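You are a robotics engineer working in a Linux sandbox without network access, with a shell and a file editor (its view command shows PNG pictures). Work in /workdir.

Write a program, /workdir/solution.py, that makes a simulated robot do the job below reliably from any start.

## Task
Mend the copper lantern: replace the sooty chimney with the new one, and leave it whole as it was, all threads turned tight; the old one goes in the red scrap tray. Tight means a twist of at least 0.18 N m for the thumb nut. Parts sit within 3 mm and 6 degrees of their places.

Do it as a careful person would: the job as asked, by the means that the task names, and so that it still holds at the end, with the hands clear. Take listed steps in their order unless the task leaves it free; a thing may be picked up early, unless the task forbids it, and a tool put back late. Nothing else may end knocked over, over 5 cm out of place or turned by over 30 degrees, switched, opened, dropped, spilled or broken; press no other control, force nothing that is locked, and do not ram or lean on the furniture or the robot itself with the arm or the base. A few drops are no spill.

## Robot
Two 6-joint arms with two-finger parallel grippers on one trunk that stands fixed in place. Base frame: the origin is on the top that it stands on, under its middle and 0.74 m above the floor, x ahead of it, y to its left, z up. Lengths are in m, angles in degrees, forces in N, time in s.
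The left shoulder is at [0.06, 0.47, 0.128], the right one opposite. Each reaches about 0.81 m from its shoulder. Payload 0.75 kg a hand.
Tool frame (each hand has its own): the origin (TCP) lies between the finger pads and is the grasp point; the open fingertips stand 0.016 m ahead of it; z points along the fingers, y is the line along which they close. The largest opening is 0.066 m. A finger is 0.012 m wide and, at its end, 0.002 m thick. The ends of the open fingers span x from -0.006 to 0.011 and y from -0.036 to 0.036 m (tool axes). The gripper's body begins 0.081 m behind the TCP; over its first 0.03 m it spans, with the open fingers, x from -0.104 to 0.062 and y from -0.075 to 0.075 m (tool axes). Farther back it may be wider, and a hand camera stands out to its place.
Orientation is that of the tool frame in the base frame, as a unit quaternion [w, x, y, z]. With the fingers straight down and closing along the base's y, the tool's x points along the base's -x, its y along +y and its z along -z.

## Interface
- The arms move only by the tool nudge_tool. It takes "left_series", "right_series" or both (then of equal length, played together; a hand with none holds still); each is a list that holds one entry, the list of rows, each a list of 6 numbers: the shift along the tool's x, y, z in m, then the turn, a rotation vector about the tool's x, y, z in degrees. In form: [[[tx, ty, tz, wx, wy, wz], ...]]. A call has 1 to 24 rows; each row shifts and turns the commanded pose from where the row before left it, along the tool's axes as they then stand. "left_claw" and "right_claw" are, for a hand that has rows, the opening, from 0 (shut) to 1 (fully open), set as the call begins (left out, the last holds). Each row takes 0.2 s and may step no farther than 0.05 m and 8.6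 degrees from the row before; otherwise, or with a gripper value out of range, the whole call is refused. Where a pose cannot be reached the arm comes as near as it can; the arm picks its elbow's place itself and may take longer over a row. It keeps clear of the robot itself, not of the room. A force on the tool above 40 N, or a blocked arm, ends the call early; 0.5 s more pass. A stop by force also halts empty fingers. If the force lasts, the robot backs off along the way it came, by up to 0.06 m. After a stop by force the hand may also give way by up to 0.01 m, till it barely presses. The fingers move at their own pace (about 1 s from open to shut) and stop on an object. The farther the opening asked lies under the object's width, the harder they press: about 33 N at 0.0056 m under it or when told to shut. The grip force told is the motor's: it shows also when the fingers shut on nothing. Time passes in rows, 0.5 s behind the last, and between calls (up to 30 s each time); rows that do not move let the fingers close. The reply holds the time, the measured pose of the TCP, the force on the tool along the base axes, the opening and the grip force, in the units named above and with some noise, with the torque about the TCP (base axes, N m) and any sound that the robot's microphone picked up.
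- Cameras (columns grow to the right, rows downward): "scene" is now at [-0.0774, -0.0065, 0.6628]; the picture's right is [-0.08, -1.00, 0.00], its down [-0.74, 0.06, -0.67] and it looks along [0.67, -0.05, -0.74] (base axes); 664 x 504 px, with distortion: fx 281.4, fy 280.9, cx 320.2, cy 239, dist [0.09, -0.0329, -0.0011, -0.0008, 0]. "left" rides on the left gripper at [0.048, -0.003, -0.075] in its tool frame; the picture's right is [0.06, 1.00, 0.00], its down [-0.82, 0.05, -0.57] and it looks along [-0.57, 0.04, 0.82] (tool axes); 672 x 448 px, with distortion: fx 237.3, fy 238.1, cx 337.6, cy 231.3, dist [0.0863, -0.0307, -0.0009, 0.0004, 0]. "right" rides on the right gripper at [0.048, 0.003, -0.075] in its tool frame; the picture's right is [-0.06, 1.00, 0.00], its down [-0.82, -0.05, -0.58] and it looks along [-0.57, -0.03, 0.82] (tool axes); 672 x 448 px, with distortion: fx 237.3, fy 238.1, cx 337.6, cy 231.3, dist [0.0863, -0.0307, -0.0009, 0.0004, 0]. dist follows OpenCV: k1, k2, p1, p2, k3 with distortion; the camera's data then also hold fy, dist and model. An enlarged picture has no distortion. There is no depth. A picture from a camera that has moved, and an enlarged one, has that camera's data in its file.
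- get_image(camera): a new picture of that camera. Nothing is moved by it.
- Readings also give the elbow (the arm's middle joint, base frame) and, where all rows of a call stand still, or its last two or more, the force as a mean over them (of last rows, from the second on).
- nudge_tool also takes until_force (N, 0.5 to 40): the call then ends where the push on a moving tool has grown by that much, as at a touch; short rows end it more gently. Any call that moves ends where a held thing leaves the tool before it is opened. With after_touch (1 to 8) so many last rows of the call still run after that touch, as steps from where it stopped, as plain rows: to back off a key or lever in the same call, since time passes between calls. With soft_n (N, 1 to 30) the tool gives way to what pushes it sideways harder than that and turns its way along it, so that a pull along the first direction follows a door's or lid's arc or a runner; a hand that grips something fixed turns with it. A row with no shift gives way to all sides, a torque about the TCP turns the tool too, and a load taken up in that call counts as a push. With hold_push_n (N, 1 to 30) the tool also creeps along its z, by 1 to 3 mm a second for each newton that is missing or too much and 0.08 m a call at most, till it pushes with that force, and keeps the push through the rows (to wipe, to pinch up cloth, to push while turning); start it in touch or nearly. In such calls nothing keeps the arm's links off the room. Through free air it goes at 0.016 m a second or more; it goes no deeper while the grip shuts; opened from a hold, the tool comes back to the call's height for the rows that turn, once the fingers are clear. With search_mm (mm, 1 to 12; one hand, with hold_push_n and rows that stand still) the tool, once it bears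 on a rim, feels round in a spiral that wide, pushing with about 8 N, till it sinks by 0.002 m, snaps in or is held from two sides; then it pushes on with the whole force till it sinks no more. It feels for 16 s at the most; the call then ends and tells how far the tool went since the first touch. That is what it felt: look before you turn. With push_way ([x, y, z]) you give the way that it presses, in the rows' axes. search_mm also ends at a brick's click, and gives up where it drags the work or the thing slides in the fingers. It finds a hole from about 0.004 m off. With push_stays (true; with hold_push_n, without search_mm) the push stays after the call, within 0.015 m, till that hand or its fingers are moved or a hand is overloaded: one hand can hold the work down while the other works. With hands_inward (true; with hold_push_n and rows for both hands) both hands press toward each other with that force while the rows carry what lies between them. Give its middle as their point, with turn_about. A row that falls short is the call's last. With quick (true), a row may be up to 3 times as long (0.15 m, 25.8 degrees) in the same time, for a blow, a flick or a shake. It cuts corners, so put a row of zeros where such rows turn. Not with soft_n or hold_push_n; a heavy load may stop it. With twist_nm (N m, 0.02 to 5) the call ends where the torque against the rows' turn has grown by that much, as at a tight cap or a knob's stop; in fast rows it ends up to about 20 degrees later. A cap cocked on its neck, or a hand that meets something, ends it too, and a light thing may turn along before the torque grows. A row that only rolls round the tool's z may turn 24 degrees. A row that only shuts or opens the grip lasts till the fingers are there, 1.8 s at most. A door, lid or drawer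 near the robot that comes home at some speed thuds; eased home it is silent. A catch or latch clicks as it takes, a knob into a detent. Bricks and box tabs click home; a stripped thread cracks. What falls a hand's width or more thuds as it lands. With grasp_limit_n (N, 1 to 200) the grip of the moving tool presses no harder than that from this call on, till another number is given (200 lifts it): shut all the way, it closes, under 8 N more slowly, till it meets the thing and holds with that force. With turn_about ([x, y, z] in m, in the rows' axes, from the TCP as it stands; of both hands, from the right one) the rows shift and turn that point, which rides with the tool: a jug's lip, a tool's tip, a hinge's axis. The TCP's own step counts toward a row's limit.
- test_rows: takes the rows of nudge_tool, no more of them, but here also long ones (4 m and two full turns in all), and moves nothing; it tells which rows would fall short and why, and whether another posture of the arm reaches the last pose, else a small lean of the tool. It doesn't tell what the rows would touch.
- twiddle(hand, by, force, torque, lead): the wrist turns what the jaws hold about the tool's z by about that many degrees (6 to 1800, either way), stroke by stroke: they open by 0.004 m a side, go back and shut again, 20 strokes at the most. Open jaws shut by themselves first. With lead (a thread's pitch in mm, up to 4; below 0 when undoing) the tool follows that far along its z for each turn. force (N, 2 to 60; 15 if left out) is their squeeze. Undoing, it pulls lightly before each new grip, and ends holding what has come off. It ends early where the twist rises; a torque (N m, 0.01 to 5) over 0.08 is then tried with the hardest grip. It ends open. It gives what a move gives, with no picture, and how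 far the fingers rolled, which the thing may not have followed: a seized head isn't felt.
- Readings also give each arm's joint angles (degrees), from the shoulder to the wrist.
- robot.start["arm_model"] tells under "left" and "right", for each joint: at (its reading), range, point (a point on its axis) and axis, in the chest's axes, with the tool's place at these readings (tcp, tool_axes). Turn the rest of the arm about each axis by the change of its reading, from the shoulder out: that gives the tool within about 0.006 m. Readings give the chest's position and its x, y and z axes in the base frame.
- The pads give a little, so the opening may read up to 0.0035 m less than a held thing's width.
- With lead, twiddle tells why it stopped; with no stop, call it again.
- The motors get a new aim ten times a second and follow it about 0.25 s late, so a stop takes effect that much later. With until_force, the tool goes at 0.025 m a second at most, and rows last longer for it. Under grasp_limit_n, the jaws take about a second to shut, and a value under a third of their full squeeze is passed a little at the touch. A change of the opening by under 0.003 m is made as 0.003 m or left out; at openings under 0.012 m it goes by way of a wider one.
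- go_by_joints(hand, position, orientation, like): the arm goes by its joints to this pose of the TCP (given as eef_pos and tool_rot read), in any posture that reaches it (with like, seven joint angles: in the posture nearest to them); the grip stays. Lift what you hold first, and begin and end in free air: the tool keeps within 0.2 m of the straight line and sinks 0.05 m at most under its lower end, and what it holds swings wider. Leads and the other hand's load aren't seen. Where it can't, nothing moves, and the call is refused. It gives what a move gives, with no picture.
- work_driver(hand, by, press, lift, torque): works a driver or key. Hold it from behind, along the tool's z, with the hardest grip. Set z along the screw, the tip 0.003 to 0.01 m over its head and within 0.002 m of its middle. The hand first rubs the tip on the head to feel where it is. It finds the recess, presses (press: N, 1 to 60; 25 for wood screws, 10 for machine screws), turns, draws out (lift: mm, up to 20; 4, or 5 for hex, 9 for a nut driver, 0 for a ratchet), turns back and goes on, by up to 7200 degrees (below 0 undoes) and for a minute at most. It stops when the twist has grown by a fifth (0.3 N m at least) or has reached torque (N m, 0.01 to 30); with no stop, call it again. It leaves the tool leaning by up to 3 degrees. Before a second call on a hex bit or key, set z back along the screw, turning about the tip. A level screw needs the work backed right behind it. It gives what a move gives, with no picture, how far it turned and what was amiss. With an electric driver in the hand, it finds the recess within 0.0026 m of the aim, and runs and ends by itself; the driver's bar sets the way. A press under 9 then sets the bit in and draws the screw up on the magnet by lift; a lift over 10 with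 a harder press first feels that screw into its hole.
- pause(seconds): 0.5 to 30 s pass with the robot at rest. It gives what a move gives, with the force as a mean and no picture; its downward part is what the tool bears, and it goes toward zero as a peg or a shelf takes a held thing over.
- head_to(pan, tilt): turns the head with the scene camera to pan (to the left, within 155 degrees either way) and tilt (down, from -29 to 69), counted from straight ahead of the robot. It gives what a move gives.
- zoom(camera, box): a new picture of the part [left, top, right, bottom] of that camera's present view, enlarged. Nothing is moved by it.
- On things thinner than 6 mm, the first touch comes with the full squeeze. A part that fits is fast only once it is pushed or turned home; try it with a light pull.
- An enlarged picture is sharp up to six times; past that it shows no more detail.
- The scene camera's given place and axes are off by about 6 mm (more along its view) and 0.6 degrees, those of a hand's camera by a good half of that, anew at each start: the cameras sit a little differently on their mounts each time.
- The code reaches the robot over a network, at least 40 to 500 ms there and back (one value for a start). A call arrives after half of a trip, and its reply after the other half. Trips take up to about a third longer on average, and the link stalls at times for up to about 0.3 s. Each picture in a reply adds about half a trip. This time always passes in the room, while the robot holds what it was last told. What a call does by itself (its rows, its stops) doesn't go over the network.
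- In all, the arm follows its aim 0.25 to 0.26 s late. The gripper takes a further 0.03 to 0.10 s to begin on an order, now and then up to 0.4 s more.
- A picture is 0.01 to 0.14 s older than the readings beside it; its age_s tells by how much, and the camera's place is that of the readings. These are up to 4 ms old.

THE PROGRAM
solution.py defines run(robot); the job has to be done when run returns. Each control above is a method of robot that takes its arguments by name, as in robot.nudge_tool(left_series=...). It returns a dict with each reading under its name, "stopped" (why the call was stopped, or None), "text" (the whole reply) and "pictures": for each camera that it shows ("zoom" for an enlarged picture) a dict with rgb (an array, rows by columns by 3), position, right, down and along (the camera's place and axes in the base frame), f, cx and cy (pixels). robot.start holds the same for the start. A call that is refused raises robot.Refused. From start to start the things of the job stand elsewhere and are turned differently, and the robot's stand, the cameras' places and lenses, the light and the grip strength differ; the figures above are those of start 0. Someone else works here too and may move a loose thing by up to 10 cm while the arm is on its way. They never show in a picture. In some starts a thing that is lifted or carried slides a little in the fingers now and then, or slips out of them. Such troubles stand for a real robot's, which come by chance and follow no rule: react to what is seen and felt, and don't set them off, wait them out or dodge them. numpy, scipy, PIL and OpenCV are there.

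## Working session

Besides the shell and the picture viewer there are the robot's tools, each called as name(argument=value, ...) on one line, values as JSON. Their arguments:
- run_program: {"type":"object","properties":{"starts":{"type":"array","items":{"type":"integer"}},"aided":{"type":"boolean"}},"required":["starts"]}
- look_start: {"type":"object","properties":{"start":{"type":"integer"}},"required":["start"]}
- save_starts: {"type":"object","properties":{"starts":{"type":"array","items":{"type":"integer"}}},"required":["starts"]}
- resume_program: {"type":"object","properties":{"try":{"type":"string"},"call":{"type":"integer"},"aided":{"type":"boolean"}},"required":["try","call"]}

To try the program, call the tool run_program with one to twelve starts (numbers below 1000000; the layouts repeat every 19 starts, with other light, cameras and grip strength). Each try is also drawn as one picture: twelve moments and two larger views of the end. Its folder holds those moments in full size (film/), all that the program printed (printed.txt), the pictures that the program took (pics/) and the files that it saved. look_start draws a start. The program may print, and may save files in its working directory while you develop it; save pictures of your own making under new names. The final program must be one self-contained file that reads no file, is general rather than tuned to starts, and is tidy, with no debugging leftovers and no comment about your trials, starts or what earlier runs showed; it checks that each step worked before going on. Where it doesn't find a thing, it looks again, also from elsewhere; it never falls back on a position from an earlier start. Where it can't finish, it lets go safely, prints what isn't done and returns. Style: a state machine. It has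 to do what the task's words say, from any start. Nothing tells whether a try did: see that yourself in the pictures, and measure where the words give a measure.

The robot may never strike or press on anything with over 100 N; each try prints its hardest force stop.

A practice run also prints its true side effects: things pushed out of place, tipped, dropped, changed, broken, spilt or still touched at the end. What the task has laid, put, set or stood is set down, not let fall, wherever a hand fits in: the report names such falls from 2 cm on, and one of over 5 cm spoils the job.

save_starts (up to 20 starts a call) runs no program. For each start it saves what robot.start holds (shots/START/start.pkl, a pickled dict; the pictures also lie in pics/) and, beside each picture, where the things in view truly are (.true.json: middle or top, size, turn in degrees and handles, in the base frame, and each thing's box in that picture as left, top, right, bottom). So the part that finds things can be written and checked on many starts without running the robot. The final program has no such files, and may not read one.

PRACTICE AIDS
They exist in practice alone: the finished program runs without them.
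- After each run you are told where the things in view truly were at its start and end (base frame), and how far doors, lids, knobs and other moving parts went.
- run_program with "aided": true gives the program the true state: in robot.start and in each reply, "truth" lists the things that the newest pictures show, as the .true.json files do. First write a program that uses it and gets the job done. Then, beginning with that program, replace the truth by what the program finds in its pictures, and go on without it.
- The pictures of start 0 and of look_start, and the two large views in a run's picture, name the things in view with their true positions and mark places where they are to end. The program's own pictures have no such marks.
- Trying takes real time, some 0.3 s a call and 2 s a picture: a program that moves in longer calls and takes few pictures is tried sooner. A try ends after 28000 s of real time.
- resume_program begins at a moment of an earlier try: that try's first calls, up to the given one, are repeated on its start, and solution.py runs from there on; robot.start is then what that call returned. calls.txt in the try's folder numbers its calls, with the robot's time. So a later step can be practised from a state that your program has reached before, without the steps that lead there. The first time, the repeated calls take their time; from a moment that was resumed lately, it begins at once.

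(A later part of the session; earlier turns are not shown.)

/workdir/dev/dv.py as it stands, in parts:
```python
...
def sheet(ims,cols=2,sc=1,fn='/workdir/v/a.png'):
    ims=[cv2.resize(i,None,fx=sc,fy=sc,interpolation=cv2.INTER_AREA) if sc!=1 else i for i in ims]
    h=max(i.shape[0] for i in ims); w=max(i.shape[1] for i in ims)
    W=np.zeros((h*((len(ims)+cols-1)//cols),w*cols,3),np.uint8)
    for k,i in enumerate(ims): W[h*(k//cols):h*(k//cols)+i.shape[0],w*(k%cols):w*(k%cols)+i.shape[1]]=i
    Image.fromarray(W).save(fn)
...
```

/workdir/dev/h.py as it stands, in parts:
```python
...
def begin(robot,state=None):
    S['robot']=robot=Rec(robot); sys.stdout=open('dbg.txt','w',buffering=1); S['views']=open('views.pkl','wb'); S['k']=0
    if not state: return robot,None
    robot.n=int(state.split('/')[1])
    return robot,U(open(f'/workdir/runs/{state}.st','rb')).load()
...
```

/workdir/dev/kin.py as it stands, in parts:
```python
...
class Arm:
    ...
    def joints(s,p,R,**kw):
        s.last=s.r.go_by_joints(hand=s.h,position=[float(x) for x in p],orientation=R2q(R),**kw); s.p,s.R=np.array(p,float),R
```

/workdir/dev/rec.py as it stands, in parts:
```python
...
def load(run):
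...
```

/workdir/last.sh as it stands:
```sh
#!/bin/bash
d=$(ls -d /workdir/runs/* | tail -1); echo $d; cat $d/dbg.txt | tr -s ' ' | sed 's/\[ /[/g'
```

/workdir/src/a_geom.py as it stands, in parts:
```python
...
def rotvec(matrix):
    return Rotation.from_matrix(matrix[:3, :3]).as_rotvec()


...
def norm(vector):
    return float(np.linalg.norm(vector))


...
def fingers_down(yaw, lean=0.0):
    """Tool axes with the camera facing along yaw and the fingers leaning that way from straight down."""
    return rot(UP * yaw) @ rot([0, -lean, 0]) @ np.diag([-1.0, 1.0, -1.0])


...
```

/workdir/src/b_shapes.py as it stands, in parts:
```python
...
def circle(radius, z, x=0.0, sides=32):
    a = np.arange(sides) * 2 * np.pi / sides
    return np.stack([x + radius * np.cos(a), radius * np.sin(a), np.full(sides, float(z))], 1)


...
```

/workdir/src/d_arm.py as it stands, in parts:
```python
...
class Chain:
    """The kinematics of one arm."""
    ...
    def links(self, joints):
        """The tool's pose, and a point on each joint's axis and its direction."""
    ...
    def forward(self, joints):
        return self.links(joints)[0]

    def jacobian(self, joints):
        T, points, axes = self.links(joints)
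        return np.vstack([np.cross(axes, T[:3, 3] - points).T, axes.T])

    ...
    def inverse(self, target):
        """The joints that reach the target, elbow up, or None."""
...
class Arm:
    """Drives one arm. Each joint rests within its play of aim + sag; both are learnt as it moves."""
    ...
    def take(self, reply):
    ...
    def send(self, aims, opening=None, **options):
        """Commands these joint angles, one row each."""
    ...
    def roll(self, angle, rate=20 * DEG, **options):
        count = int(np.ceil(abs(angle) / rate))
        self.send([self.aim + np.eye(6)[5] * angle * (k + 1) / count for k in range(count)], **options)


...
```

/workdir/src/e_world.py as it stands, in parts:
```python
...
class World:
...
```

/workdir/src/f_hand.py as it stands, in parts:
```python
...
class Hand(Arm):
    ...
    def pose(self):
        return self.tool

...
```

```bash
cd /workdir && ./last.sh | grep -v '^ fit\|travel' | cut -c1-125 | head -130
```

```text
/workdir/runs/018_start4
calib [0. -4. -2.1 0. -0.1 0.1]
 look thumb nut [357.4 40.8 175.7] 71.1 rise -3.1 skew [-1.1 2.3 -0. ]
 look thumb nut [357.3 40.9 175.6] 76.2 rise -3.5 skew [-1.1 2.3 -0. ]
NUT hover inL [50.2 0.4 165.6] 2 world [357.3 40.9 175.6] intool [-2.3 6.5 42.2]
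KEEP 7
[12, 34, 67, 35, 13]
 #8 15.5 r settle/glide 5 [355.3 37.2 196.5] lag [-0.3 0.4 -0.4 -0.7 0.7 0. ] F [-0.2 -1.7 0.9] Tz 0.08 w 38.0
 #9 18.0 r run/swing 9 [352.8 40.4 196. ] lag [-0.3 0.3 0.9 -0.5 -0.1 -0.4] F [-4.3 -10.1 -2.9] Tz 0.09 w 38.0
 #10 19.2 r run/settle 2 [354.3 41.3 201.1] lag [-0.3 1.7 0.3 -0.8 -0. -0.2] F [3.8 9.8 1. ] Tz 0.04 w 38.0
 #11 20.5 r run/settle 2 [352.8 38.3 194.2] lag [-0.2 0.6 -0. -0.8 0.5 0.2] F [-2.3 -4.3 -0.4] Tz -0.02 w 38.0
 #12 21.6 r run/settle 2 [353.1 41.8 195.5] lag [0.4 2. 0.7 -0.8 -0. 0.3] F [2.4 4.4 -1.5] Tz -0.09 w 38.0
 #13 22.7 r shut/relax 2 [353.6 42. 195.8] lag [-0. 1.2 0.3 -0.8 0.1 0.2] F [2.8 4.7 0.1] Tz -0.04 w 24.9
 #14 26.4 r run/swing 15 [357.6 36.6 190.3] lag [0.6 0.9 1.4 -1.5 -0.1 0.4] F [-8.7 -8.5 -4.9] Tz -0.18 w 24.9
 look thumb nut [357. 39.1 176.8] 73.6 rise 1.6 skew [-0.5 1.9 0. ]
NUT B held inL [50.5 1. 166.8] 1 world [357. 39.1 176.8] intool [2. -0. 8.8]
 #16 28.7 r run/relax 2 [359.4 37.7 199.7] lag [0. 0.6 0.6 -1. 0.1 0.2] F [-6.8 -7. -3.3] Tz 0.01 w 38.0
 #17 32.3 r run/swing 15 [353.7 40.5 198.7] lag [-0.3 0.2 1.2 -0.7 -0.3 -0.1] F [-2.4 -10.6 -3. ] Tz 0.12 w 38.0
 look thumb nut [356.5 42.2 176.6] 75.5 rise -4.2 skew [-1. 3.1 -0. ]
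NUT B back inL [49.9 0.1 166.6] 1 world [356.5 42.2 176.6] intool [0.2 0.9 7.1]
 #19 34.9 r settle/glide 3 [352.9 41.9 202.7] lag [-0.4 1.6 0.2 -0.2 0.5 -0.6] F [-1.5 -4.5 -3.8] Tz 0.1 w 38.0
 #20 36.0 r run/settle 2 [353.3 41.9 201.9] lag [-0.4 1.6 -0. -0.2 0.1 -0.3] F [4.9 11. 2.7] Tz 0.05 w 38.0
 #21 37.1 r run/settle 2 [352.9 41.7 200.1] lag [-0.3 1.6 0. -0.7 0.1 0.1] F [4.4 11.5 2.7] Tz 0.0 w 38.0
 #22 38.3 r shut/relax 2 [352.7 41.3 200.8] lag [0.1 0.9 0.1 -0.8 0.3 0.1] F [-1.7 -6.2 0.1] Tz 0.03 w 25.6
 #23 42.0 r run/swing 15 [358.3 36.8 194.4] lag [0.4 0.5 0.5 -1.4 0.4 0.8] F [-8.6 -11.2 -0.2] Tz -0.13 w 25.5
 look thumb nut [357.7 40.1 176.9] 102.1 rise 2.3 skew [-0.3 1.6 0. ]
NUT B held inL [50.3 0.8 166.9] 29 world [357.7 40.1 176.9] intool [4. 0. 13.8]
 #25 44.3 r run/relax 2 [359. 38.1 200.2] lag [0. 0.4 0.2 -1. 0.2 0.5] F [-6.1 -7.9 -3. ] Tz 0.0 w 38.5
 #26 48.1 r run/swing 15 [353.2 41.5 188.2] lag [-0.2 0.4 0.8 -0.7 0.1 -0.2] F [-3.3 -10.1 -2.6] Tz 0.12 w 38.5
 look thumb nut [357.1 42.5 176.5] 105.6 rise -4.1 skew [-0.8 3.2 0. ]
NUT B back inL [50.3 -0.3 166.5] 1 world [357.1 42.5 176.5] intool [-5.7 -0.2 -2.3]
 #28 50.8 r settle/glide 4 [353.6 43.4 196.9] lag [-0.3 2.1 0.1 -0.4 0.3 -0.5] F [1.7 2.6 -1.8] Tz 0.08 w 38.5
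 #29 51.9 r run/settle 2 [353.6 42.5 202. ] lag [-0.3 1.8 0.2 -0.5 -0.2 -0.3] F [4.8 11.9 2.3] Tz 0.05 w 38.5
 #30 53.0 r run/settle 2 [353.6 42.4 199.8] lag [-0.3 0.3 -0.1 -0.6 0.1 -0.3] F [0.4 0.3 1.6] Tz 0.03 w 38.5
 #31 54.1 r shut/relax 2 [353.3 41.6 199. ] lag [0.1 1.1 0.3 -0.7 0.2 -0. ] F [2.6 6.9 2.4] Tz 0.01 w 26.7
 #32 57.8 r run/swing 15 [358.5 37.3 193. ] lag [0.4 0.6 0.6 -1.2 0.2 0.6] F [-8. -10.3 -0.5] Tz -0.15 w 25.5
 look thumb nut [358. 40.2 177.2] 104.8 rise 1.9 skew [-0.3 1.7 0. ]
NUT B held inL [50.4 0.7 167.2] 2 world [358. 40.2 177.2] intool [3.3 -0. 11.7]
 #34 60.0 r run/relax 2 [359.5 38.8 201. ] lag [0. 0.3 0. -0.8 0. 0.1] F [-0.4 -1. 0.3] Tz 0.06 w 38.4
 #35 63.8 r run/swing 15 [353.1 40.7 188.6] lag [-0.2 0.2 1.1 -0.5 -0.2 -0.4] F [-3.2 -10.5 -3.2] Tz 0.11 w 38.4
 look thumb nut [356.5 42.8 176.7] 107.5 rise -3.6 skew [-1.1 3.1 0. ]
NUT B back inL [50.5 -0.3 166.7] 3 world [356.5 42.8 176.7] intool [-5. 1. -1.3]
 #37 66.6 r settle/glide 4 [353. 42.7 196.9] lag [-0.2 2.2 0.2 -0.6 0.5 -0.3] F [2.4 4.4 -0.9] Tz 0.03 w 38.4
 #38 67.6 r run/settle 2 [353. 42.5 199.8] lag [-0.3 2.2 0.1 -0.5 0.3 -0.3] F [2.3 4. -1. ] Tz 0.04 w 38.4
 #39 68.7 r shut/relax 2 [354.1 42.3 200.2] lag [-0. 1.1 0.3 -0.8 0.1 0. ] F [1.9 1.7 0.7] Tz -0.01 w 27.2
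 #40 72.4 r run/swing 15 [358. 38.1 194.2] lag [0.5 0.4 0.8 -1.4 0.2 0.4] F [-8. -10.6 0. ] Tz -0.12 w 25.4
 look thumb nut [357.8 40.1 177.4] 107.5 rise 2.1 skew [-0.3 1.7 0. ]
NUT B held inL [50.4 0.8 167.4] 4 world [357.8 40.1 177.4] intool [4.5 -0. 11.8]
 #42 74.8 r run/relax 2 [358.5 40.1 197.8] lag [0.1 0.8 -0.3 -0.7 0.6 0.1] F [-6.6 -9.4 -4.4] Tz 0.04 w 38.4
 #43 78.5 r run/swing 15 [354.3 42.9 185.7] lag [-0.2 0.9 -0. -0.6 0.3 -0.5] F [-3.7 -11.7 -2.6] Tz 0.05 w 38.4
 look thumb nut [357.1 42.5 177. ] 110.2 rise -4.3 skew [-1. 3.2 0. ]
NUT B back inL [50.5 -0.3 167. ] 6 world [357.1 42.5 177. ] intool [-5.9 -1.3 -5.6]
 #45 81.2 r settle/glide 4 [353.9 42.1 202. ] lag [-0.3 2.4 -0.7 -0.4 0.7 -0.6] F [3.4 6.2 0.5] Tz 0.04 w 38.4
 #46 82.3 r run/settle 2 [353.6 41.5 203.8] lag [-0.4 2.1 -0.7 -0.2 0.6 -0.6] F [5.3 11.7 3.4] Tz 0.05 w 38.4
 #47 83.3 r run/settle 2 [354. 42.1 197.6] lag [-0.3 0.6 -0.8 -0.5 0.6 -0.4] F [1.3 1.4 1.5] Tz -0.05 w 38.4
 #48 84.6 r shut/relax 2 [353.5 41.7 196.7] lag [0.1 1.4 -0.3 -0.7 0.6 -0.1] F [-0.4 0.7 0.5] Tz -0.06 w 25.6
 #49 88.3 r run/swing 15 [358.4 37.2 190.8] lag [0.5 1. 0.6 -1.6 0.4 0.5] F [-8.8 -9.8 -0.4] Tz -0.15 w 25.4
 look thumb nut [357.9 40.1 177.6] 108.6 rise 2.0 skew [-0.2 1.8 0. ]
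NUT B held inL [50.5 0.9 167.6] 6 world [357.9 40.1 177.6] intool [2.1 -0. 9.6]
 #51 90.7 r run/relax 2 [359.3 39. 200.4] lag [-0. 0.6 -0.1 -0.6 0.4 -0.2] F [-4. -5. -1.5] Tz 0.03 w 38.4
 #52 94.3 r run/swing 15 [354.4 41.1 192.5] lag [-0.3 0.4 0.8 -0.5 -0. -0.5] F [-3.4 -10.9 -3.1] Tz 0.09 w 38.4
 look thumb nut [357. 42.5 177.5] 139.1 rise -4.0 skew [-0.9 3.1 0. ]
NUT B back inL [49.9 -0. 167.5] 5 world [357. 42.5 177.5] intool [-3. 0.7 0.5]
 #54 98.1 r run/swing 9 [354.9 40.7 203.7] lag [0.6 1.9 -0.3 -1.3 0.2 0.8] F [4.5 9. 1.8] Tz -0.03 w 38.4
KEEP 54
lean 14.999999999999998
 #55 100.0 r run/glide 6 [355.6 40.1 196.9] lag [0.4 0.6 0.4 -0.9 0.1 0.2] F [-5.8 -8.7 -3. ] Tz -0.04 w 38.4
 #56 101.1 r run/settle 2 [354.7 39.7 202. ] lag [-0.1 2.5 -0.5 -0.9 0.7 -0.5] F [-0.8 -2.8 -4.5] Tz 0.08 w 38.4
 #57 102.2 r run/settle 2 [354.5 40.3 204.1] lag [0.6 2.4 -1. -1.3 0.7 -0.2] F [6.4 11.5 2.6] Tz 0.05 w 38.4
 #58 103.3 r run/settle 2 [355.9 40.4 197.3] lag [0.5 1. -1. -1.1 0.6 0.2] F [-3.4 -5.4 -1.4] Tz -0.12 w 38.4
 #59 104.4 r run/settle 2 [355.3 39.2 199.4] lag [-0.1 3. -1.6 -1. 1.3 -0.3] F [3.4 4.8 -1.2] Tz 0.08 w 38.4
 #60 105.5 r run/settle 2 [355.3 38.8 202.4] lag [0.4 3.1 -2. -0.9 1.6 -0.4] F [-1.5 -2.1 -3.1] Tz 0.03 w 38.4
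 #61 106.5 r run/settle 2 [355.8 40.1 203.6] lag [-0.2 2.8 -1.7 -0.8 0.9 -0.2] F [8.9 13.6 5. ] Tz 0.1 w 38.4
 #62 107.6 r run/settle 2 [355.4 38.4 201.6] lag [-0.2 2.2 -0.8 -1. 0.6 0.3] F [-0.9 -2.2 -2.1] Tz -0.03 w 38.4
 #63 108.8 r run/settle 2 [354.4 39. 193.4] lag [-0.1 1.2 -0.7 -1. 0.9 0.1] F [-5.7 -10.8 -4. ] Tz -0.01 w 38.4
 look thumb nut [358. 40.6 180.1] 138.9 rise 1.4 skew [-0.4 2.6 0. ]
NUT A0 inL [48.9 0.2 170.1] 6 world [358. 40.6 180.1] intool [-0.8 -2.3 9.3]
 #65 111.1 r run/settle 2 [356.9 37.2 199.3] lag [0.4 2.5 -0.4 -1. 0.5 0.1] F [1.2 2.7 -2.3] Tz -0.06 w 38.4
 #66 112.2 r run/settle 2 [356.6 36.6 204.7] lag [-0.3 2.3 -0.6 -1. 0.8 0.1] F [-1.8 -3.1 -4.7] Tz -0.02 w 38.4
 #67 113.2 r run/settle 2 [356.7 38.2 202.9] lag [-0.3 1. -0.6 -1. 0.5 0.1] F [-6.3 -11.3 -4.5] Tz -0.04 w 38.4
 #68 114.3 r run/settle 2 [356.6 38.3 203. ] lag [-0.3 1. -0.6 -1. 0.4 0.1] F [-6.3 -11.2 -4.2] Tz -0.03 w 38.4
 #69 115.4 r run/settle 2 [356. 37.9 202.6] lag [-0.3 1.1 -0.5 -0.9 0.4 0.1] F [-2.9 -7.5 -3.2] Tz -0.06 w 38.4
 #70 116.5 r run/relax 2 [355.4 37.5 204.3] lag [0.1 1.6 -0.9 -0.9 0.9 -0.1] F [-3.4 -8. -4.1] Tz 0.02 w 38.4
 #71 118.8 r run/roll 8 [355.5 37.5 208.2] lag [0.1 1.7 -1.7 -0.9 1.3 -1. ] F [-4.6 -7.2 -3.4] Tz 0.05 w 38.4
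 look thumb nut [358.1 40.9 179.7] 138.5 rise 1.3 skew [0.2 1.6 0. ]
NUT A back inL [49.5 0.9 169.7] 5 world [358.1 40.9 179.7] intool [-1.2 -0. 18.8]
 #73 120.8 r run/settle 2 [355.1 37.3 203.5] lag [0.5 1.2 -1. -1.1 1.1 -0.2] F [-6.1 -10.8 -4.6] Tz 0.06 w 38.4
 #74 122.0 r run/settle 2 [356.2 38.2 202.7] lag [0.5 1.4 -1.4 -1.2 1.2 -0.2] F [-4.1 -7.1 -2.6] Tz 0.06 w 38.4
 #75 123.1 r run/relax 2 [356.6 38.4 202.9] lag [0.1 1.9 -1.1 -0.9 0.9 -0. ] F [-5. -6.4 0.3] Tz -0.05 w 26.4
 #76 127.0 r run/roll 16 [356.9 38.1 204.9] lag [0. 1.8 -1.4 -0.9 1.1 0.7] F [1.2 2. 1.3] Tz -0.06 w 25.6
 look thumb nut [358.3 40.9 177.4] 141.0 rise -1.8 skew [-0.1 1.6 0. ]
NUT A held 4 inL [50. 0.6 167.4] 8 world [358.3 40.9 177.4] intool [-0.9 0. 14.8]
 #78 128.9 r run/relax 2 [356. 37.6 201.9] lag [0.2 1.8 -1. -0.9 1.1 -0.4] F [-4.2 -5.9 -4.1] Tz -0.02 w 38.5
 #79 132.4 r run/roll 14 [356.1 37.9 203.6] lag [0.1 1.8 -1.3 -0.9 1.2 -0.8] F [-4.1 -7.5 -3.9] Tz 0.06 w 38.5
 look thumb nut [358.2 40.8 179.4] 143.0 rise 1.1 skew [0.4 1.8 0. ]
NUT A back inL [49.7 0.6 169.4] 10 world [358.2 40.8 179.4] intool [-1.4 0. 17.4]
 #81 134.4 r run/settle 2 [356.7 38.9 204.8] lag [-0.3 1.7 -2.3 -0.6 1.5 0.1] F [-2.2 -3.8 0.2] Tz 0.0 w 38.5
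 #82 135.5 r run/settle 2 [356.6 39.4 204.4] lag [-0.1 1.8 -2. -1. 1. 0.2] F [3.8 5.6 3.7] Tz -0.06 w 38.5
 #83 136.6 r run/settle 2 [355.8 37.3 204. ] lag [0.6 2.5 -2.2 -1.2 1.4 0.1] F [-1.6 -2.7 -1.3] Tz -0.09 w 38.5
 #84 137.8 r run/relax 2 [356.7 37.1 199.3] lag [0.1 2.1 -1.1 -1.1 0.8 0.1] F [-1.9 -4.5 0.7] Tz -0.05 w 26.0
 #85 141.7 r run/roll 16 [356.3 37.8 202.9] lag [0.1 1.9 -1.4 -0.8 0.7 0.4] F [-5.3 -8.3 -5.7] Tz -0.05 w 25.9
 look thumb nut [358.6 41.1 178.1] 145.3 rise -1.3 skew [-0.3 1.6 0. ]
NUT A held 4 inL [50. 0.6 168.1] 13 world [358.6 41.1 178.1] intool [0.7 -0. 13. ]
 #87 144.2 r run/relax 2 [356.6 38.7 198.2] lag [0.2 2.1 -1.6 -0.9 0.8 -0.2] F [4.6 9.2 3.9] Tz -0.02 w 37.7
 #88 147.7 r run/roll 14 [359.4 36.2 200.1] lag [-0.2 1.6 -0.9 -0.9 0.4 -0.7] F [5.1 6.9 4.1] Tz 0.07 w 37.7
 look thumb nut [358.1 40.6 179. ] 173.7 rise -1.6 skew [0.5 2. 0. ]
NUT A back inL [49.6 -0.6 169. ] 10 world [358.1 40.6 179. ] intool [1.2 -3. 11.3]
 #90 149.6 r run/settle 2 [357.3 37.3 198.8] lag [-0.3 1.5 -1.1 -0.8 0.8 -0.1] F [-2.3 -6.1 -2.7] Tz 0.05 w 37.7
 #91 150.7 r run/settle 2 [355.8 37.1 201.2] lag [-0.3 1.6 -1.4 -0.8 1.2 -0.2] F [-4.6 -10.4 -3.7] Tz 0.05 w 37.7
 #92 152.0 r run/relax 2 [356.4 38.3 199.4] lag [0.1 2. -1. -1. 0.5 -0. ] F [3.4 5.6 0. ] Tz -0.04 w 25.9
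 #93 155.9 r run/roll 16 [356.8 38. 203.4] lag [0.1 2.2 -2. -1. 1.1 0.7] F [5.1 9.6 7.5] Tz -0.11 w 25.3
 look thumb nut [358.2 40.7 179.2] 174.5 rise -2.0 skew [-0.1 1.5 0. ]
NUT A held 8 inL [49.9 -0.4 169.2] 11 world [358.2 40.7 179.2] intool [-0.8 0. 14.1]
 #95 157.8 r run/relax 2 [356.5 37.4 201. ] lag [0.1 1.9 -0.8 -1. 0.9 -0.3] F [-2.7 -5.3 -3.1] Tz 0.06 w 38.2
 #96 161.4 r run/roll 14 [356.7 37.6 206. ] lag [0.1 1.8 -1.5 -1. 1.2 -0.4] F [-6.6 -10.2 -4.2] Tz 0.12 w 38.2
 look thumb nut [358.2 40.7 180.6] 174.3 rise 2.3 skew [0.6 1.8 0. ]
NUT A back inL [49.6 -0.4 170.6] 10 world [358.2 40.7 180.6] intool [-2. -1. 19.8]
 #98 163.5 r settle/glide 3 [356.9 37.8 204.9] lag [0.5 2. -2.5 -1.1 1.7 0.5] F [-5.4 -9.1 -3.8] Tz -0.04 w 38.2
 #99 164.6 r run/settle 2 [357.7 39.2 202.2] lag [-0.3 2.7 -1.7 -0.8 0.7 0.2] F [7.6 11.9 4.6] Tz -0.07 w 38.2
 #100 165.7 r run/settle 2 [357. 38.8 201.8] lag [-0.3 2.7 -1.6 -0.7 0.6 0.2] F [8.2 12.9 4.2] Tz -0.05 w 38.2
 #101 167.0 r run/relax 2 [356.6 37.4 204.1] lag [0.1 2. -1.7 -1. 1.2 0.1] F [3.3 3.6 3.7] Tz 0.04 w 26.0
 #102 170.9 r run/roll 16 [357. 38.4 203.9] lag [0.1 1.9 -1.3 -1. 0.6 0.6] F [4.3 7.8 3.6] Tz -0.11 w 25.5
 look thumb nut [358.2 40.6 180.3] 173.7 rise -1.7 skew [-0. 1.6 0. ]
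NUT A held 8 inL [50. -0.4 170.3] 10 world [358.2 40.6 180.3] intool [-0.2 -0. 9.9]
 #104 173.6 r run/relax 2 [356.9 37.9 199.9] lag [0.1 2.3 -1.7 -1. 1. -0.2] F [4.7 5.6 2.1] Tz 0.01 w 38.4
 #105 177.1 r run/roll 14 [359.1 37.4 202.3] lag [-0.1 2.2 -1.9 -0.8 0.9 -0.7] F [4.8 7.7 4.5] Tz 0.06 w 38.4
 look thumb nut [358.2 40.7 181.6] 174.6 rise -0.8 skew [0.3 1.8 0. ]
NUT A back inL [49.8 0.1 171.6] 11 world [358.2 40.7 181.6] intool [0. -2.6 11.8]
 #107 178.9 r run/settle 2 [355.3 36.4 204.2] lag [-0.3 2.7 -1.7 -0.8 1.4 0. ] F [-2.2 -4.3 -3.8] Tz 0.03 w 38.4
 #108 179.9 r run/settle 2 [356.3 37.1 205.1] lag [-0.3 1.7 -1.5 -0.9 1.1 -0. ] F [-4.9 -9.5 -4.4] Tz 0.09 w 38.4
```

```bash
cd /workdir && cat > dev/ident.py <<'E'
import sys; sys.path[:0]=['/workdir/dev','/workdir/src']
from d_arm import *
import pickle,glob
from scipy.optimize import least_squares
np.set_printoptions(suppress=True,linewidth=200,precision=2)
def calls(run):
    f=open(glob.glob(f'/workdir/runs/{run}*')[0]+'/log.pkl','rb'); L=[]
    while True:
        try: L.append(pickle.load(f))
        except EOFError: return L
def data(runs,upto=999):
    L=calls(runs[0]); st=L[0][2]; c=Chain(st,'right'); c.low[2]=0; c.low-=.1; c.high+=.1
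    L=L[1:]+sum([calls(r)[1:] for r in runs[1:]],[]); L=L[:upto]
    class R: start=st
    A=Arm(R,'right'); C0=A.read.copy(); C=np.eye(4); D=[]
    for n,kw,d in L:
        if 'right_series' in kw:
            if d['stopped'] or 'out of reach' in d['text']: break
            for r in kw['right_series'][0]: C=C@pose(r[:3],rot(np.radians(r[3:])))
            A.take(d); D.append((C,A.joints.copy(),c.jacobian(A.joints).T@np.r_[A.force,A.torque],d['right_gripper_force'],len(kw['right_series'][0])))
    return c,C0,D
if __name__=='__main__':
  for runs,upto in ((['018'],999),(['016','017'],350),(['014'],110)):
    c,C0,D=data(runs,upto); Q=np.array([d[1] for d in D]); T=np.array([d[2] for d in D])
    def lags(x):
        E=pose(C0[:3,3]+x[:3]*MM,rot(x[3:]*DEG)@C0[:3,:3]); out=[]
        for d in D:
            q=c.inverse(E@d[0]); out.append(d[1]-q if q is not None else np.ones(6)*.1)
        return np.array(out)/DEG
    # gravity-like regressors: torque of unit masses at wrist, tcp, elbow
    G=[]
    for q in Q:
        t,P,ax=c.links(q); G.append([[np.cross(p-P[j],-UP)@ax[j] if j<k else 0 for p,k in ((P[2],2),(P[4],4),(t[:3,3],6))] for j in range(6)])
    G=np.array(G)
    def res(x,show=False):
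        l=lags(x); R=[]
        for j in range(6):
            X=np.c_[T[:,j],G[:,j]]; b=np.linalg.solve(X.T@X+1e-4*np.eye(4),X.T@l[:,j]); R.append(l[:,j]-X@b)
            if show: print('  joint',j,'deg/Nm',b[:1],'grav',b[1:],'res',R[-1].std().round(2),'lag range',np.percentile(l[:,j],[5,50,95]),'tau',np.percentile(T[:,j],[5,95]))
        return np.concatenate(R)
    r=least_squares(res,np.zeros(6),loss='soft_l1',f_scale=.2,diff_step=1e-3,x_scale=[1,1,1,.1,.1,.1],max_nfev=15)
    E=pose(C0[:3,3]+r.x[:3]*MM,rot(r.x[3:]*DEG)@C0[:3,:3])
    print(runs,r.x,'C0',C0[:3,3]/MM,rotvec(C0[:3,:3]@fingers_down(0).T)/DEG,'->',E[:3,3]/MM,rotvec(E[:3,:3]@fingers_down(0).T)/DEG,'rms before',res(np.zeros(6)).std()); res(r.x,True)
E
time python3 dev/ident.py
```

```text
['018'] [-0.86  0.13  4.96  0.02 -1.04 -0.29] C0 [ 300.11 -469.8   323.6 ] [0.1  1.07 0.38] -> [ 299.25 -469.67  328.56] [0.11 0.03 0.1 ] rms before 0.6067071046199123
  joint 0 deg/Nm [0.16] grav [0. 0. 0.] res 0.27 lag range [-0.33  0.03  0.55] tau [-1.07  1.05]
  joint 1 deg/Nm [-0.03] grav [ 4.17  4.46 -4.03] res 0.6 lag range [0.01 0.9  1.9 ] tau [-1.68  1.97]
  joint 2 deg/Nm [0.12] grav [ 0.    7.51 -2.17] res 0.48 lag range [0.59 1.51 2.34] tau [-2.92  2.94]
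  joint 3 deg/Nm [0.01] grav [0.   0.25 3.89] res 0.2 lag range [-0.34  0.09  0.55] tau [-0.26  0.16]
  joint 4 deg/Nm [0.01] grav [ 0.    0.   -5.91] res 0.32 lag range [-0.81 -0.4   0.11] tau [-2.61  2.52]
  joint 5 deg/Nm [3.15] grav [0.  0.  0.1] res 0.29 lag range [-0.62 -0.04  0.51] tau [-0.08  0.09]
['016', '017'] [-5.27 -0.42  4.69 -0.23 -1.06 -0.6 ] C0 [ 300.2 -469.4  324. ] [-0.1   0.98 -0.19] -> [ 294.93 -469.82  328.69] [-0.32 -0.08 -0.79] rms before 0.5869827959558335
  joint 0 deg/Nm [0.53] grav [0. 0. 0.] res 0.27 lag range [-0.45 -0.04  0.56] tau [-0.5   0.52]
  joint 1 deg/Nm [0.23] grav [ 0.05 -3.33  5.65] res 0.48 lag range [0.14 0.87 1.99] tau [-3.11  1.84]
  joint 2 deg/Nm [0.22] grav [ 0.   -3.22  4.62] res 0.31 lag range [-0.26  0.4   1.16] tau [-2.59  2.18]
  joint 3 deg/Nm [0.06] grav [ 0.   -0.87 -2.46] res 0.16 lag range [-0.25  0.    0.28] tau [-0.25  0.22]
  joint 4 deg/Nm [0.02] grav [0.   0.   4.19] res 0.23 lag range [-0.33  0.03  0.4 ] tau [-1.52  1.42]
  joint 5 deg/Nm [4.03] grav [0.   0.   0.16] res 0.41 lag range [-0.96  0.05  0.64] tau [-0.09  0.1 ]
['014'] [-0.97  2.5   3.83 -0.23 -0.91 -0.16] C0 [ 300.22 -471.3   324.01] [0.   0.93 0.05] -> [ 299.25 -468.8   327.84] [-0.22  0.02 -0.11] rms before 0.4231110822123632
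  joint 0 deg/Nm [0.37] grav [0. 0. 0.] res 0.24 lag range [-0.44 -0.03  0.44] tau [-0.44  0.38]
  joint 1 deg/Nm [0.21] grav [  5.34  13.79 -14.75] res 0.42 lag range [-0.19  0.47  1.32] tau [-1.3   1.43]
  joint 2 deg/Nm [0.19] grav [ 0.   -0.97  4.05] res 0.24 lag range [0.3  0.89 1.56] tau [-2.09  2.53]
  joint 3 deg/Nm [-0.02] grav [ 0.   -0.1   3.23] res 0.13 lag range [-0.17  0.04  0.2 ] tau [-0.23  0.21]
  joint 4 deg/Nm [-0.02] grav [ 0.    0.   -2.42] res 0.18 lag range [-0.31  0.01  0.31] tau [-1.56  1.55]
  joint 5 deg/Nm [6.09] grav [ 0.    0.   -0.25] res 0.32 lag range [-0.81  0.01  0.81] tau [-0.08  0.1 ]
real	0m16.403s
user	0m16.985s
sys	0m0.127s
```

```bash
cd /workdir && cat > t.py <<'E'
import sys; sys.path[:0]=['/workdir/dev']
from ident import *
import matplotlib; matplotlib.use('Agg')
E
python3 t.py 2>&1 | tail -1; cat > dev/plot.py <<'E'
import cv2,numpy as np
def scatter(series,title='',w=330,h=300,xl=None,yl=None,line=False):
    im=np.full((h,w,3),255,np.uint8); X=np.concatenate([s[0] for s in series]); Y=np.concatenate([s[1] for s in series])
    xl=xl or (X.min(),X.max()+1e-9); yl=yl or (Y.min(),Y.max()+1e-9)
    P=lambda x,y:(int(35+(w-42)*(x-xl[0])/(xl[1]-xl[0])),int(h-18-(h-36)*(y-yl[0])/(yl[1]-yl[0])))
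    for t in np.linspace(0,1,5):
        y=yl[0]+t*(yl[1]-yl[0]); x=xl[0]+t*(xl[1]-xl[0]); cv2.line(im,P(xl[0],y),P(xl[1],y),(220,)*3); cv2.line(im,P(x,yl[0]),P(x,yl[1]),(220,)*3)
        cv2.putText(im,f'{y:.3g}',(0,P(x,y)[1]+4),0,.33,(0,0,0)); cv2.putText(im,f'{x:.3g}',(P(x,y)[0]-18,h-4),0,.33,(0,0,0))
    for (x,y),c in zip(series,[(220,0,0),(0,0,220),(150,150,150),(0,150,0),(200,120,0),(150,0,150)]*9):
        pts=[P(a,b) for a,b in zip(x,y)]
        for p in pts: cv2.circle(im,p,2,c,-1)
        if line and pts: cv2.polylines(im,[np.array(pts)],False,c)
    cv2.putText(im,title,(40,12),0,.4,(0,0,0)); return im
E
cat > t.py <<'E'
import sys; sys.path[:0]=['/workdir/dev']
from ident import *
from plot import *; from dv import sheet
ims=[]
for runs,upto in ((['018'],999),(['016','017'],350),(['014'],110)):
    c,C0,D=data(runs,upto); Q=np.array([d[1] for d in D]); E=pose([.3,-.47,.33],fingers_down(0))
    A=np.array([c.inverse(E@d[0]) for d in D]); lag=(Q-A)[1:]/DEG; mv=np.diff(Q,axis=0)/DEG; r=np.array([norm((c.forward(q)[:3,3]-c.shoulder)[:2]) for q in Q[1:]])
    for j in range(6):
        ims.append(scatter([(np.arcsinh(mv[m,j]*4),lag[m,j]) for m in (r>.5,(r<=.5)&(r>.41),r<=.41)],f'{runs} j{j} lag vs asinh(4 move)',xl=(-5,5),yl=(-1,3) if j in(1,2) else (-1,1)))
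sheet(ims,6)
E
python3 t.py
```

```text
ModuleNotFoundError: No module named 'matplotlib'
```

View /workdir/v/a.png

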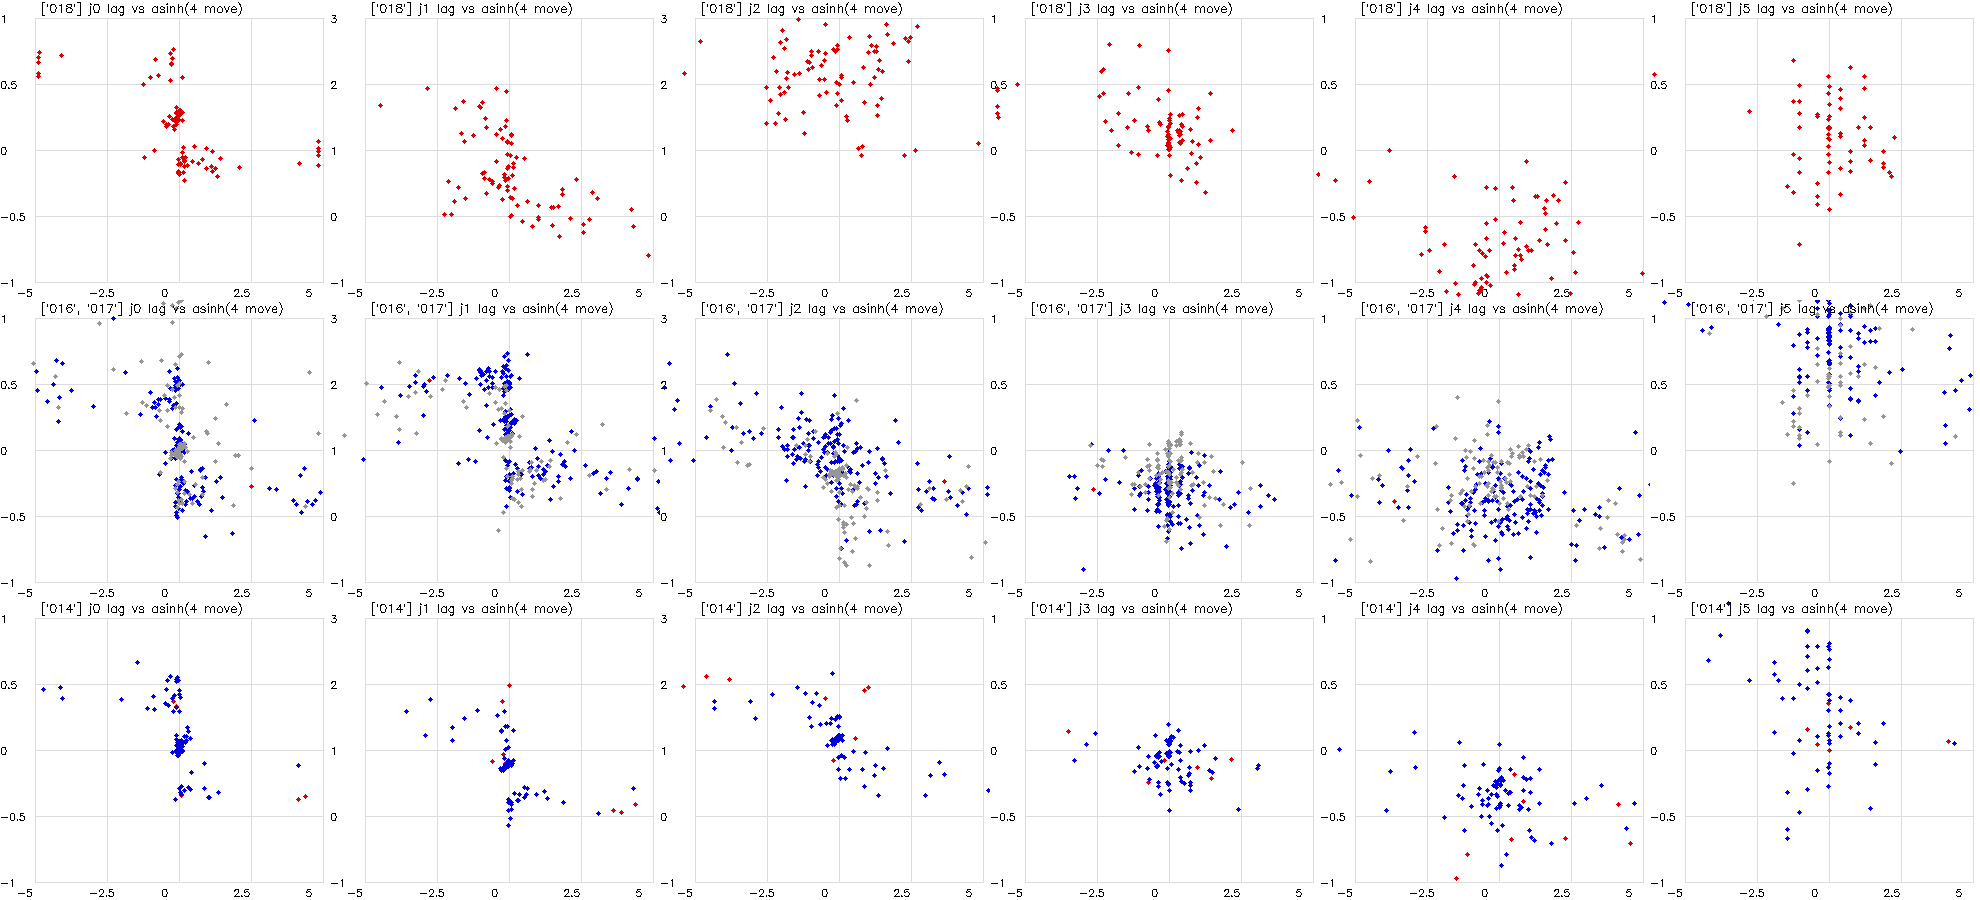

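```bash
cd /workdir && cat > solution.py <<'E'
import sys; sys.path[:0]=['/workdir/dev']
from h import *
def go(R,T):
    x,y,z,w=Rotation.from_matrix(T[:3,:3]).as_quat()
    R.take(R.robot.go_by_joints(hand=R.name,position=T[:3,3].tolist(),orientation=[w,x,y,z])); R.aim=R.chain.inverse(T)
    print('GO',R.reply['time'],R.read[:3,3]/MM,(R.joints-R.aim)/DEG,R.joints/DEG,R.reply['text'].split('\n')[-1])
def run(robot):
    robot,_=begin(robot); W=World(); R=Hand(robot,'right',W); np.set_printoptions(precision=2)
    print(robot.test_rows(right_series=[[[0,0,0,0,0,0],[-.5,0,0,0,0,0]]])['text'])
    go(R,pose([.5,-.45,.2],fingers_down(0)))
    print(robot.test_rows(right_series=[[[0,0,0,0,0,0],[-.5,0,0,0,0,0]]])['text'])
    def step(d,n=1):
        for _ in range(n): R.send([R.aim+np.radians(d)])
    step([0,0,0,0,0,0],3); step([1,1,1,0,0,0]); step([0,0.04,0,0,0,0],16); step([0,0,0,0,0,0],3)
    for k in range(3): R.roll(150*DEG); R.roll(-150*DEG)
    go(R,pose([.59,-.45,.2],fingers_down(0)))
    step([0,0,0,0,0,0],3); step([1,1,1,0,0,0]); step([0,0,0.15,0,0,0],16); step([0,0,0,0,0,0],3)
    for k in range(2): R.roll(150*DEG); R.roll(-150*DEG)
E
```

```text
(no output)
```

run_program(starts=[4], aided=true)

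```text
start 4: the program ran to its end; ended at 67 s after 60 calls; force stops 0; side effects: none; picture: runs/019_start4/film.png
truly, at the start (base frame, m): new chimney middle [0.4, 0.071, 0.046], turned 49.0 degrees; ribbed amber globe middle [0.325, 0.0, 0.093], turned 45.0 degrees; copper cowl middle [0.325, 0.0, 0.152], turned 45.0 degrees; brass yoke middle [0.325, 0.0, 0.189], turned 45.0 degrees; thumb nut middle [0.29, -0.035, 0.184], turned 45.0 degrees; thumb nut middle [0.361, 0.035, 0.184], turned 45.0 degrees; sooty chimney middle [0.325, 0.0, 0.084], turned 45.0 degrees; scrap top [0.552, 0.085, 0.014], turned 45.0 degrees; lantern foot middle [0.325, 0.0, 0.1], turned 45.0 degrees; grey work board middle [0.354, -0.028, 0.005], turned 45.0 degrees; red scrap tray middle [0.552, 0.085, 0.023], turned 45.0 degrees
truly, at the end (base frame, m): new chimney middle [0.4, 0.071, 0.046], turned 49.0 degrees; ribbed amber globe middle [0.325, 0.0, 0.093], turned 45.0 degrees; copper cowl middle [0.325, 0.0, 0.152], turned 45.0 degrees; brass yoke middle [0.325, 0.0, 0.189], turned 45.0 degrees; thumb nut middle [0.29, -0.035, 0.184], turned 45.0 degrees; thumb nut middle [0.361, 0.035, 0.184], turned 45.0 degrees; sooty chimney middle [0.325, 0.0, 0.084], turned 45.0 degrees; scrap top [0.552, 0.085, 0.014], turned 45.0 degrees; lantern foot middle [0.325, 0.0, 0.1], turned 45.0 degrees; grey work board middle [0.354, -0.028, 0.005], turned 45.0 degrees; red scrap tray middle [0.552, 0.085, 0.023], turned 45.0 degrees
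```

```bash
cd /workdir && ./last.sh | sed 's/ Tz.*//; s/ r run.step//' | cut -c1-400
```

```text
/workdir/runs/019_start4
right hand would fall short: row 2 (row 2: joint 5 at its end (1 is at the shoulder); short by 0.287 m and 0.0 degrees; no clear posture reaches the last pose from here)
GO 1.7 [495.79 -452.71 191.5 ] [-0.38 0.35 1.12 0.11 0.21 -0.57] [2.24 16.5 74.97 0.12 90.27 2. ] head pan, tilt: [21.7, 42.1]
right hand would fall short: row 2 (row 2: the arm is stretched; short by 0.399 m and 0.0 degrees; no clear posture reaches the last pose from here)
 #4 2.8 1 [496.4 -452.6 191.3] lag [-0.4 0.4 1. 0.1 0.1 -0.6] F [-6.3 -1.2 -2.4]
 #5 3.6 1 [496.5 -452.5 191.4] lag [-0.3 0.4 1. 0.1 0.1 -0.5] F [-7.1 -0.5 -1.5]
 #6 4.5 1 [496.6 -452.4 191.4] lag [-0.3 0.5 1. 0.1 0.2 -0.5] F [-7.2 0.3 -1.8]
 #7 5.5 1 [497.1 -444.5 184.1] lag [-0.3 0.2 0.3 0. -0.2 -0.2] F [0.8 0.6 2.5]
 #8 6.4 1 [496.2 -444.4 183. ] lag [-0.3 0.2 0.5 0. -0.1 -0.2] F [1.3 -0.9 2.3]
 #9 7.3 1 [496.1 -444.4 182.7] lag [-0.3 0.2 0.5 0. -0.1 -0.2] F [-0.7 -0.7 1.8]
 #10 8.1 1 [496.5 -444.1 181.1] lag [-0.2 0.4 0.5 0. -0.2 -0.2] F [-3.3 -0.6 1.3]
 #11 9.0 1 [496.5 -444.1 180.9] lag [-0.2 0.3 0.5 0. -0.2 -0.2] F [-2.4 -0.2 -0.4]
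 #12 9.9 1 [497.1 -444.1 180.7] lag [-0.2 0.3 0.5 0. -0.4 -0.2] F [-0.7 -0.1 0.2]
 #13 10.8 1 [497. -444.1 180.6] lag [-0.2 0.2 0.6 0. -0.4 -0.2] F [-1.1 -0.9 0.6]
 #14 11.7 1 [496.6 -444. 178.6] lag [-0.2 0.5 0.5 0. -0.2 -0.2] F [-3.6 -0.2 -0.8]
 #15 12.5 1 [496.6 -443.9 178.5] lag [-0.2 0.4 0.5 0. -0.2 -0.2] F [-4.4 -1.4 -0.2]
 #16 13.4 1 [496.6 -443.9 178.5] lag [-0.2 0.4 0.5 0. -0.2 -0.2] F [-4.5 -1. -0.9]
 #17 14.3 1 [496.8 -443.9 178.4] lag [-0.2 0.4 0.5 0.1 -0.2 -0.2] F [-1.6 -0.7 0.9]
 #18 15.2 1 [496.9 -443.9 178.3] lag [-0.2 0.4 0.5 0.1 -0.3 -0.2] F [-2.1 0.4 1.2]
 #19 16.1 1 [496.9 -443.8 178.2] lag [-0.2 0.3 0.5 0.1 -0.3 -0.2] F [-1.5 0.2 1.4]
 #20 17.1 1 [497.2 -443.9 177.2] lag [-0.2 0.4 0.5 0.1 -0.3 -0.2] F [-4.4 -0.9 -0.1]
 #21 17.9 1 [496.3 -443.7 175.7] lag [-0.2 0.6 0.5 0.1 0. -0.2] F [-4.8 -0.5 -2. ]
 #22 18.8 1 [496.4 -443.7 175.7] lag [-0.2 0.6 0.5 0.1 0. -0.2] F [-5.7 -0.3 -0.8]
 #23 19.7 1 [496.5 -443.7 175.4] lag [-0.2 0.6 0.5 0.1 0. -0.2] F [-4.9 -0.8 -1.7]
 #24 20.6 1 [496.6 -443.6 175.4] lag [-0.2 0.6 0.4 0.1 0. -0.2] F [-5.4 0. -0.7]
 #25 21.4 1 [496.6 -443.6 175.4] lag [-0.2 0.6 0.4 0.1 0. -0.2] F [-4.2 0.1 -1. ]
 #26 22.3 1 [496.7 -443.6 175.4] lag [-0.2 0.6 0.4 0.1 0. -0.2] F [-5.2 -0.3 -0.6]
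 #27 24.6 r run/roll 8 [497. -443.6 175.2] lag [-0.2 0.7 0.3 0. 0. -0.8] F [-3.8 -0.5 -1. ]
 #28 26.9 r run/roll 8 [496.7 -443.5 175.2] lag [-0.1 0.7 0.3 0. 0.1 0.8] F [-3.5 -0.6 -0.8]
 #29 29.2 r run/roll 8 [497.6 -443.8 174.3] lag [-0.2 0.8 0.3 -0.1 -0.1 -0.6] F [1.5 -0.3 0.8]
 #30 31.4 r run/roll 8 [497.7 -443.5 174.2] lag [-0.1 0.8 0.3 -0. -0.1 0.7] F [2.7 0.4 1.6]
 #31 33.7 r run/roll 8 [497.5 -443.3 174. ] lag [-0.2 0.8 0.4 0.1 -0.2 -0.9] F [-2.5 0.5 0.1]
 #32 36.1 r run/roll 8 [497.9 -443.5 174. ] lag [-0.1 0.9 0.3 -0. -0.1 0.4] F [2.7 0.2 -0.7]
GO 37.8 [587.99 -447.4 189.8 ] [0.3 0.48 1.15 -0.01 0.03 0.17] [2.47 41.94 33. -0.01 106.78 2.3 ] head pan, tilt: [21.7, 42.1]
 #34 38.7 1 [588.3 -447.5 189.6] lag [0.3 0.6 0.9 0. 0.1 0.2] F [-13.8 0.3 -4.7]
 #35 39.6 1 [588.4 -447.5 189.7] lag [0.3 0.6 0.9 0. 0.1 0.2] F [-12.7 0.1 -4.4]
 #36 40.5 1 [588.4 -447.6 189.7] lag [0.3 0.7 0.9 0. 0.1 0.2] F [-12.4 -0.5 -3.9]
 #37 41.3 1 [588.1 -443.7 178.9] lag [-0.3 0.5 0.4 -0. 0.1 0.3] F [-5.8 -0.7 -0.9]
 #38 42.2 1 [588.6 -442.8 177.2] lag [-0.2 0.6 0.5 -0.1 -0.2 0.3] F [5.1 -1.1 3.5]
 #39 43.1 1 [588.6 -442.9 170.9] lag [-0.2 0.7 1.4 -0.1 -0.9 0.2] F [8.9 0.6 2.7]
 #40 44.0 1 [586.1 -443.1 171.7] lag [-0.2 0.6 1.3 -0.1 -0.2 0.2] F [-10.2 -1. -5.2]
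 #41 44.8 1 [587.6 -442.9 171.3] lag [-0.2 0.7 1. -0.1 -0.5 0.2] F [7.2 -0.6 3.2]
 #42 45.7 1 [586. -442.6 172.3] lag [-0.2 0.8 0.5 -0. 0.2 0.2] F [-11.8 0. -3.1]
 #43 46.6 1 [586.7 -442.6 172.2] lag [-0.2 0.9 0.2 -0. 0.1 0.2] F [0.6 -0.5 1.3]
 #44 47.5 1 [587.3 -442.2 168.5] lag [-0.1 1. 0.6 0. -0.4 0.2] F [8.6 0.5 3.3]
 #45 48.4 1 [586.8 -442.4 168.4] lag [-0.2 0.9 0.5 0. -0.4 0.2] F [1.9 -0.3 1.2]
 #46 49.2 1 [586.1 -442.5 162.9] lag [-0.1 1. 1.3 -0.1 -0.8 0.1] F [10.1 0.5 2.9]
 #47 50.2 1 [585. -442.5 160.7] lag [-0.1 1. 1.7 -0.1 -0.8 0.1] F [-0.1 0.3 -0.7]
 #48 51.1 1 [585.3 -442.4 160.7] lag [-0.1 1.1 1.4 -0.1 -0.8 0.1] F [10.4 0.3 2.9]
 #49 52.0 1 [583.9 -442.5 160.9] lag [-0.1 1. 1.3 -0.1 -0.5 0.1] F [-3.5 -0.4 -0.7]
 #50 52.8 1 [584.8 -442.4 160.1] lag [-0.1 1.1 1.3 -0.1 -0.8 0.1] F [11.7 0.9 2.5]
 #51 53.7 1 [584.3 -442.3 160.1] lag [-0.1 1.1 1.1 -0.1 -0.7 0.1] F [7.2 -0.5 1.2]
 #52 54.7 1 [582.6 -442.3 156.9] lag [-0.1 1. 1.7 -0.1 -0.7 0.1] F [-3.6 -0.5 -2.4]
 #53 55.5 1 [583. -442.3 158.3] lag [-0.1 1.1 1.2 -0.1 -0.6 0.1] F [5.9 0.7 2. ]
 #54 56.4 1 [583.1 -442.3 158.3] lag [-0.1 1. 1.3 -0.1 -0.6 0.1] F [3. -0.1 0.8]
 #55 57.3 1 [583.1 -442.3 158.4] lag [-0.1 1. 1.3 -0.1 -0.7 0.1] F [3.3 0. 1.3]
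 #56 58.2 1 [583.1 -442.2 158.4] lag [-0.1 1. 1.3 -0.1 -0.7 0.1] F [2.5 0. 0.1]
 #57 60.5 r run/roll 8 [583. -442. 163.3] lag [-0.1 0.9 0.4 -0. -0.1 -0.7] F [-1.1 -0.6 -0.1]
 #58 62.8 r run/roll 8 [582.8 -441.9 159.1] lag [-0.1 1. 1.1 -0. -0.5 0.5] F [-2. -1.1 -1.7]
 #59 65.1 r run/roll 8 [582.8 -441.7 158.6] lag [-0.1 1.1 1.1 0. -0.5 -0.5] F [2.7 -0.7 0.8]
 #60 67.4 r run/roll 8 [583.2 -441.8 160.6] lag [-0.1 1.1 0.7 -0. -0.3 0.5] F [6.1 1.3 1.9]
```

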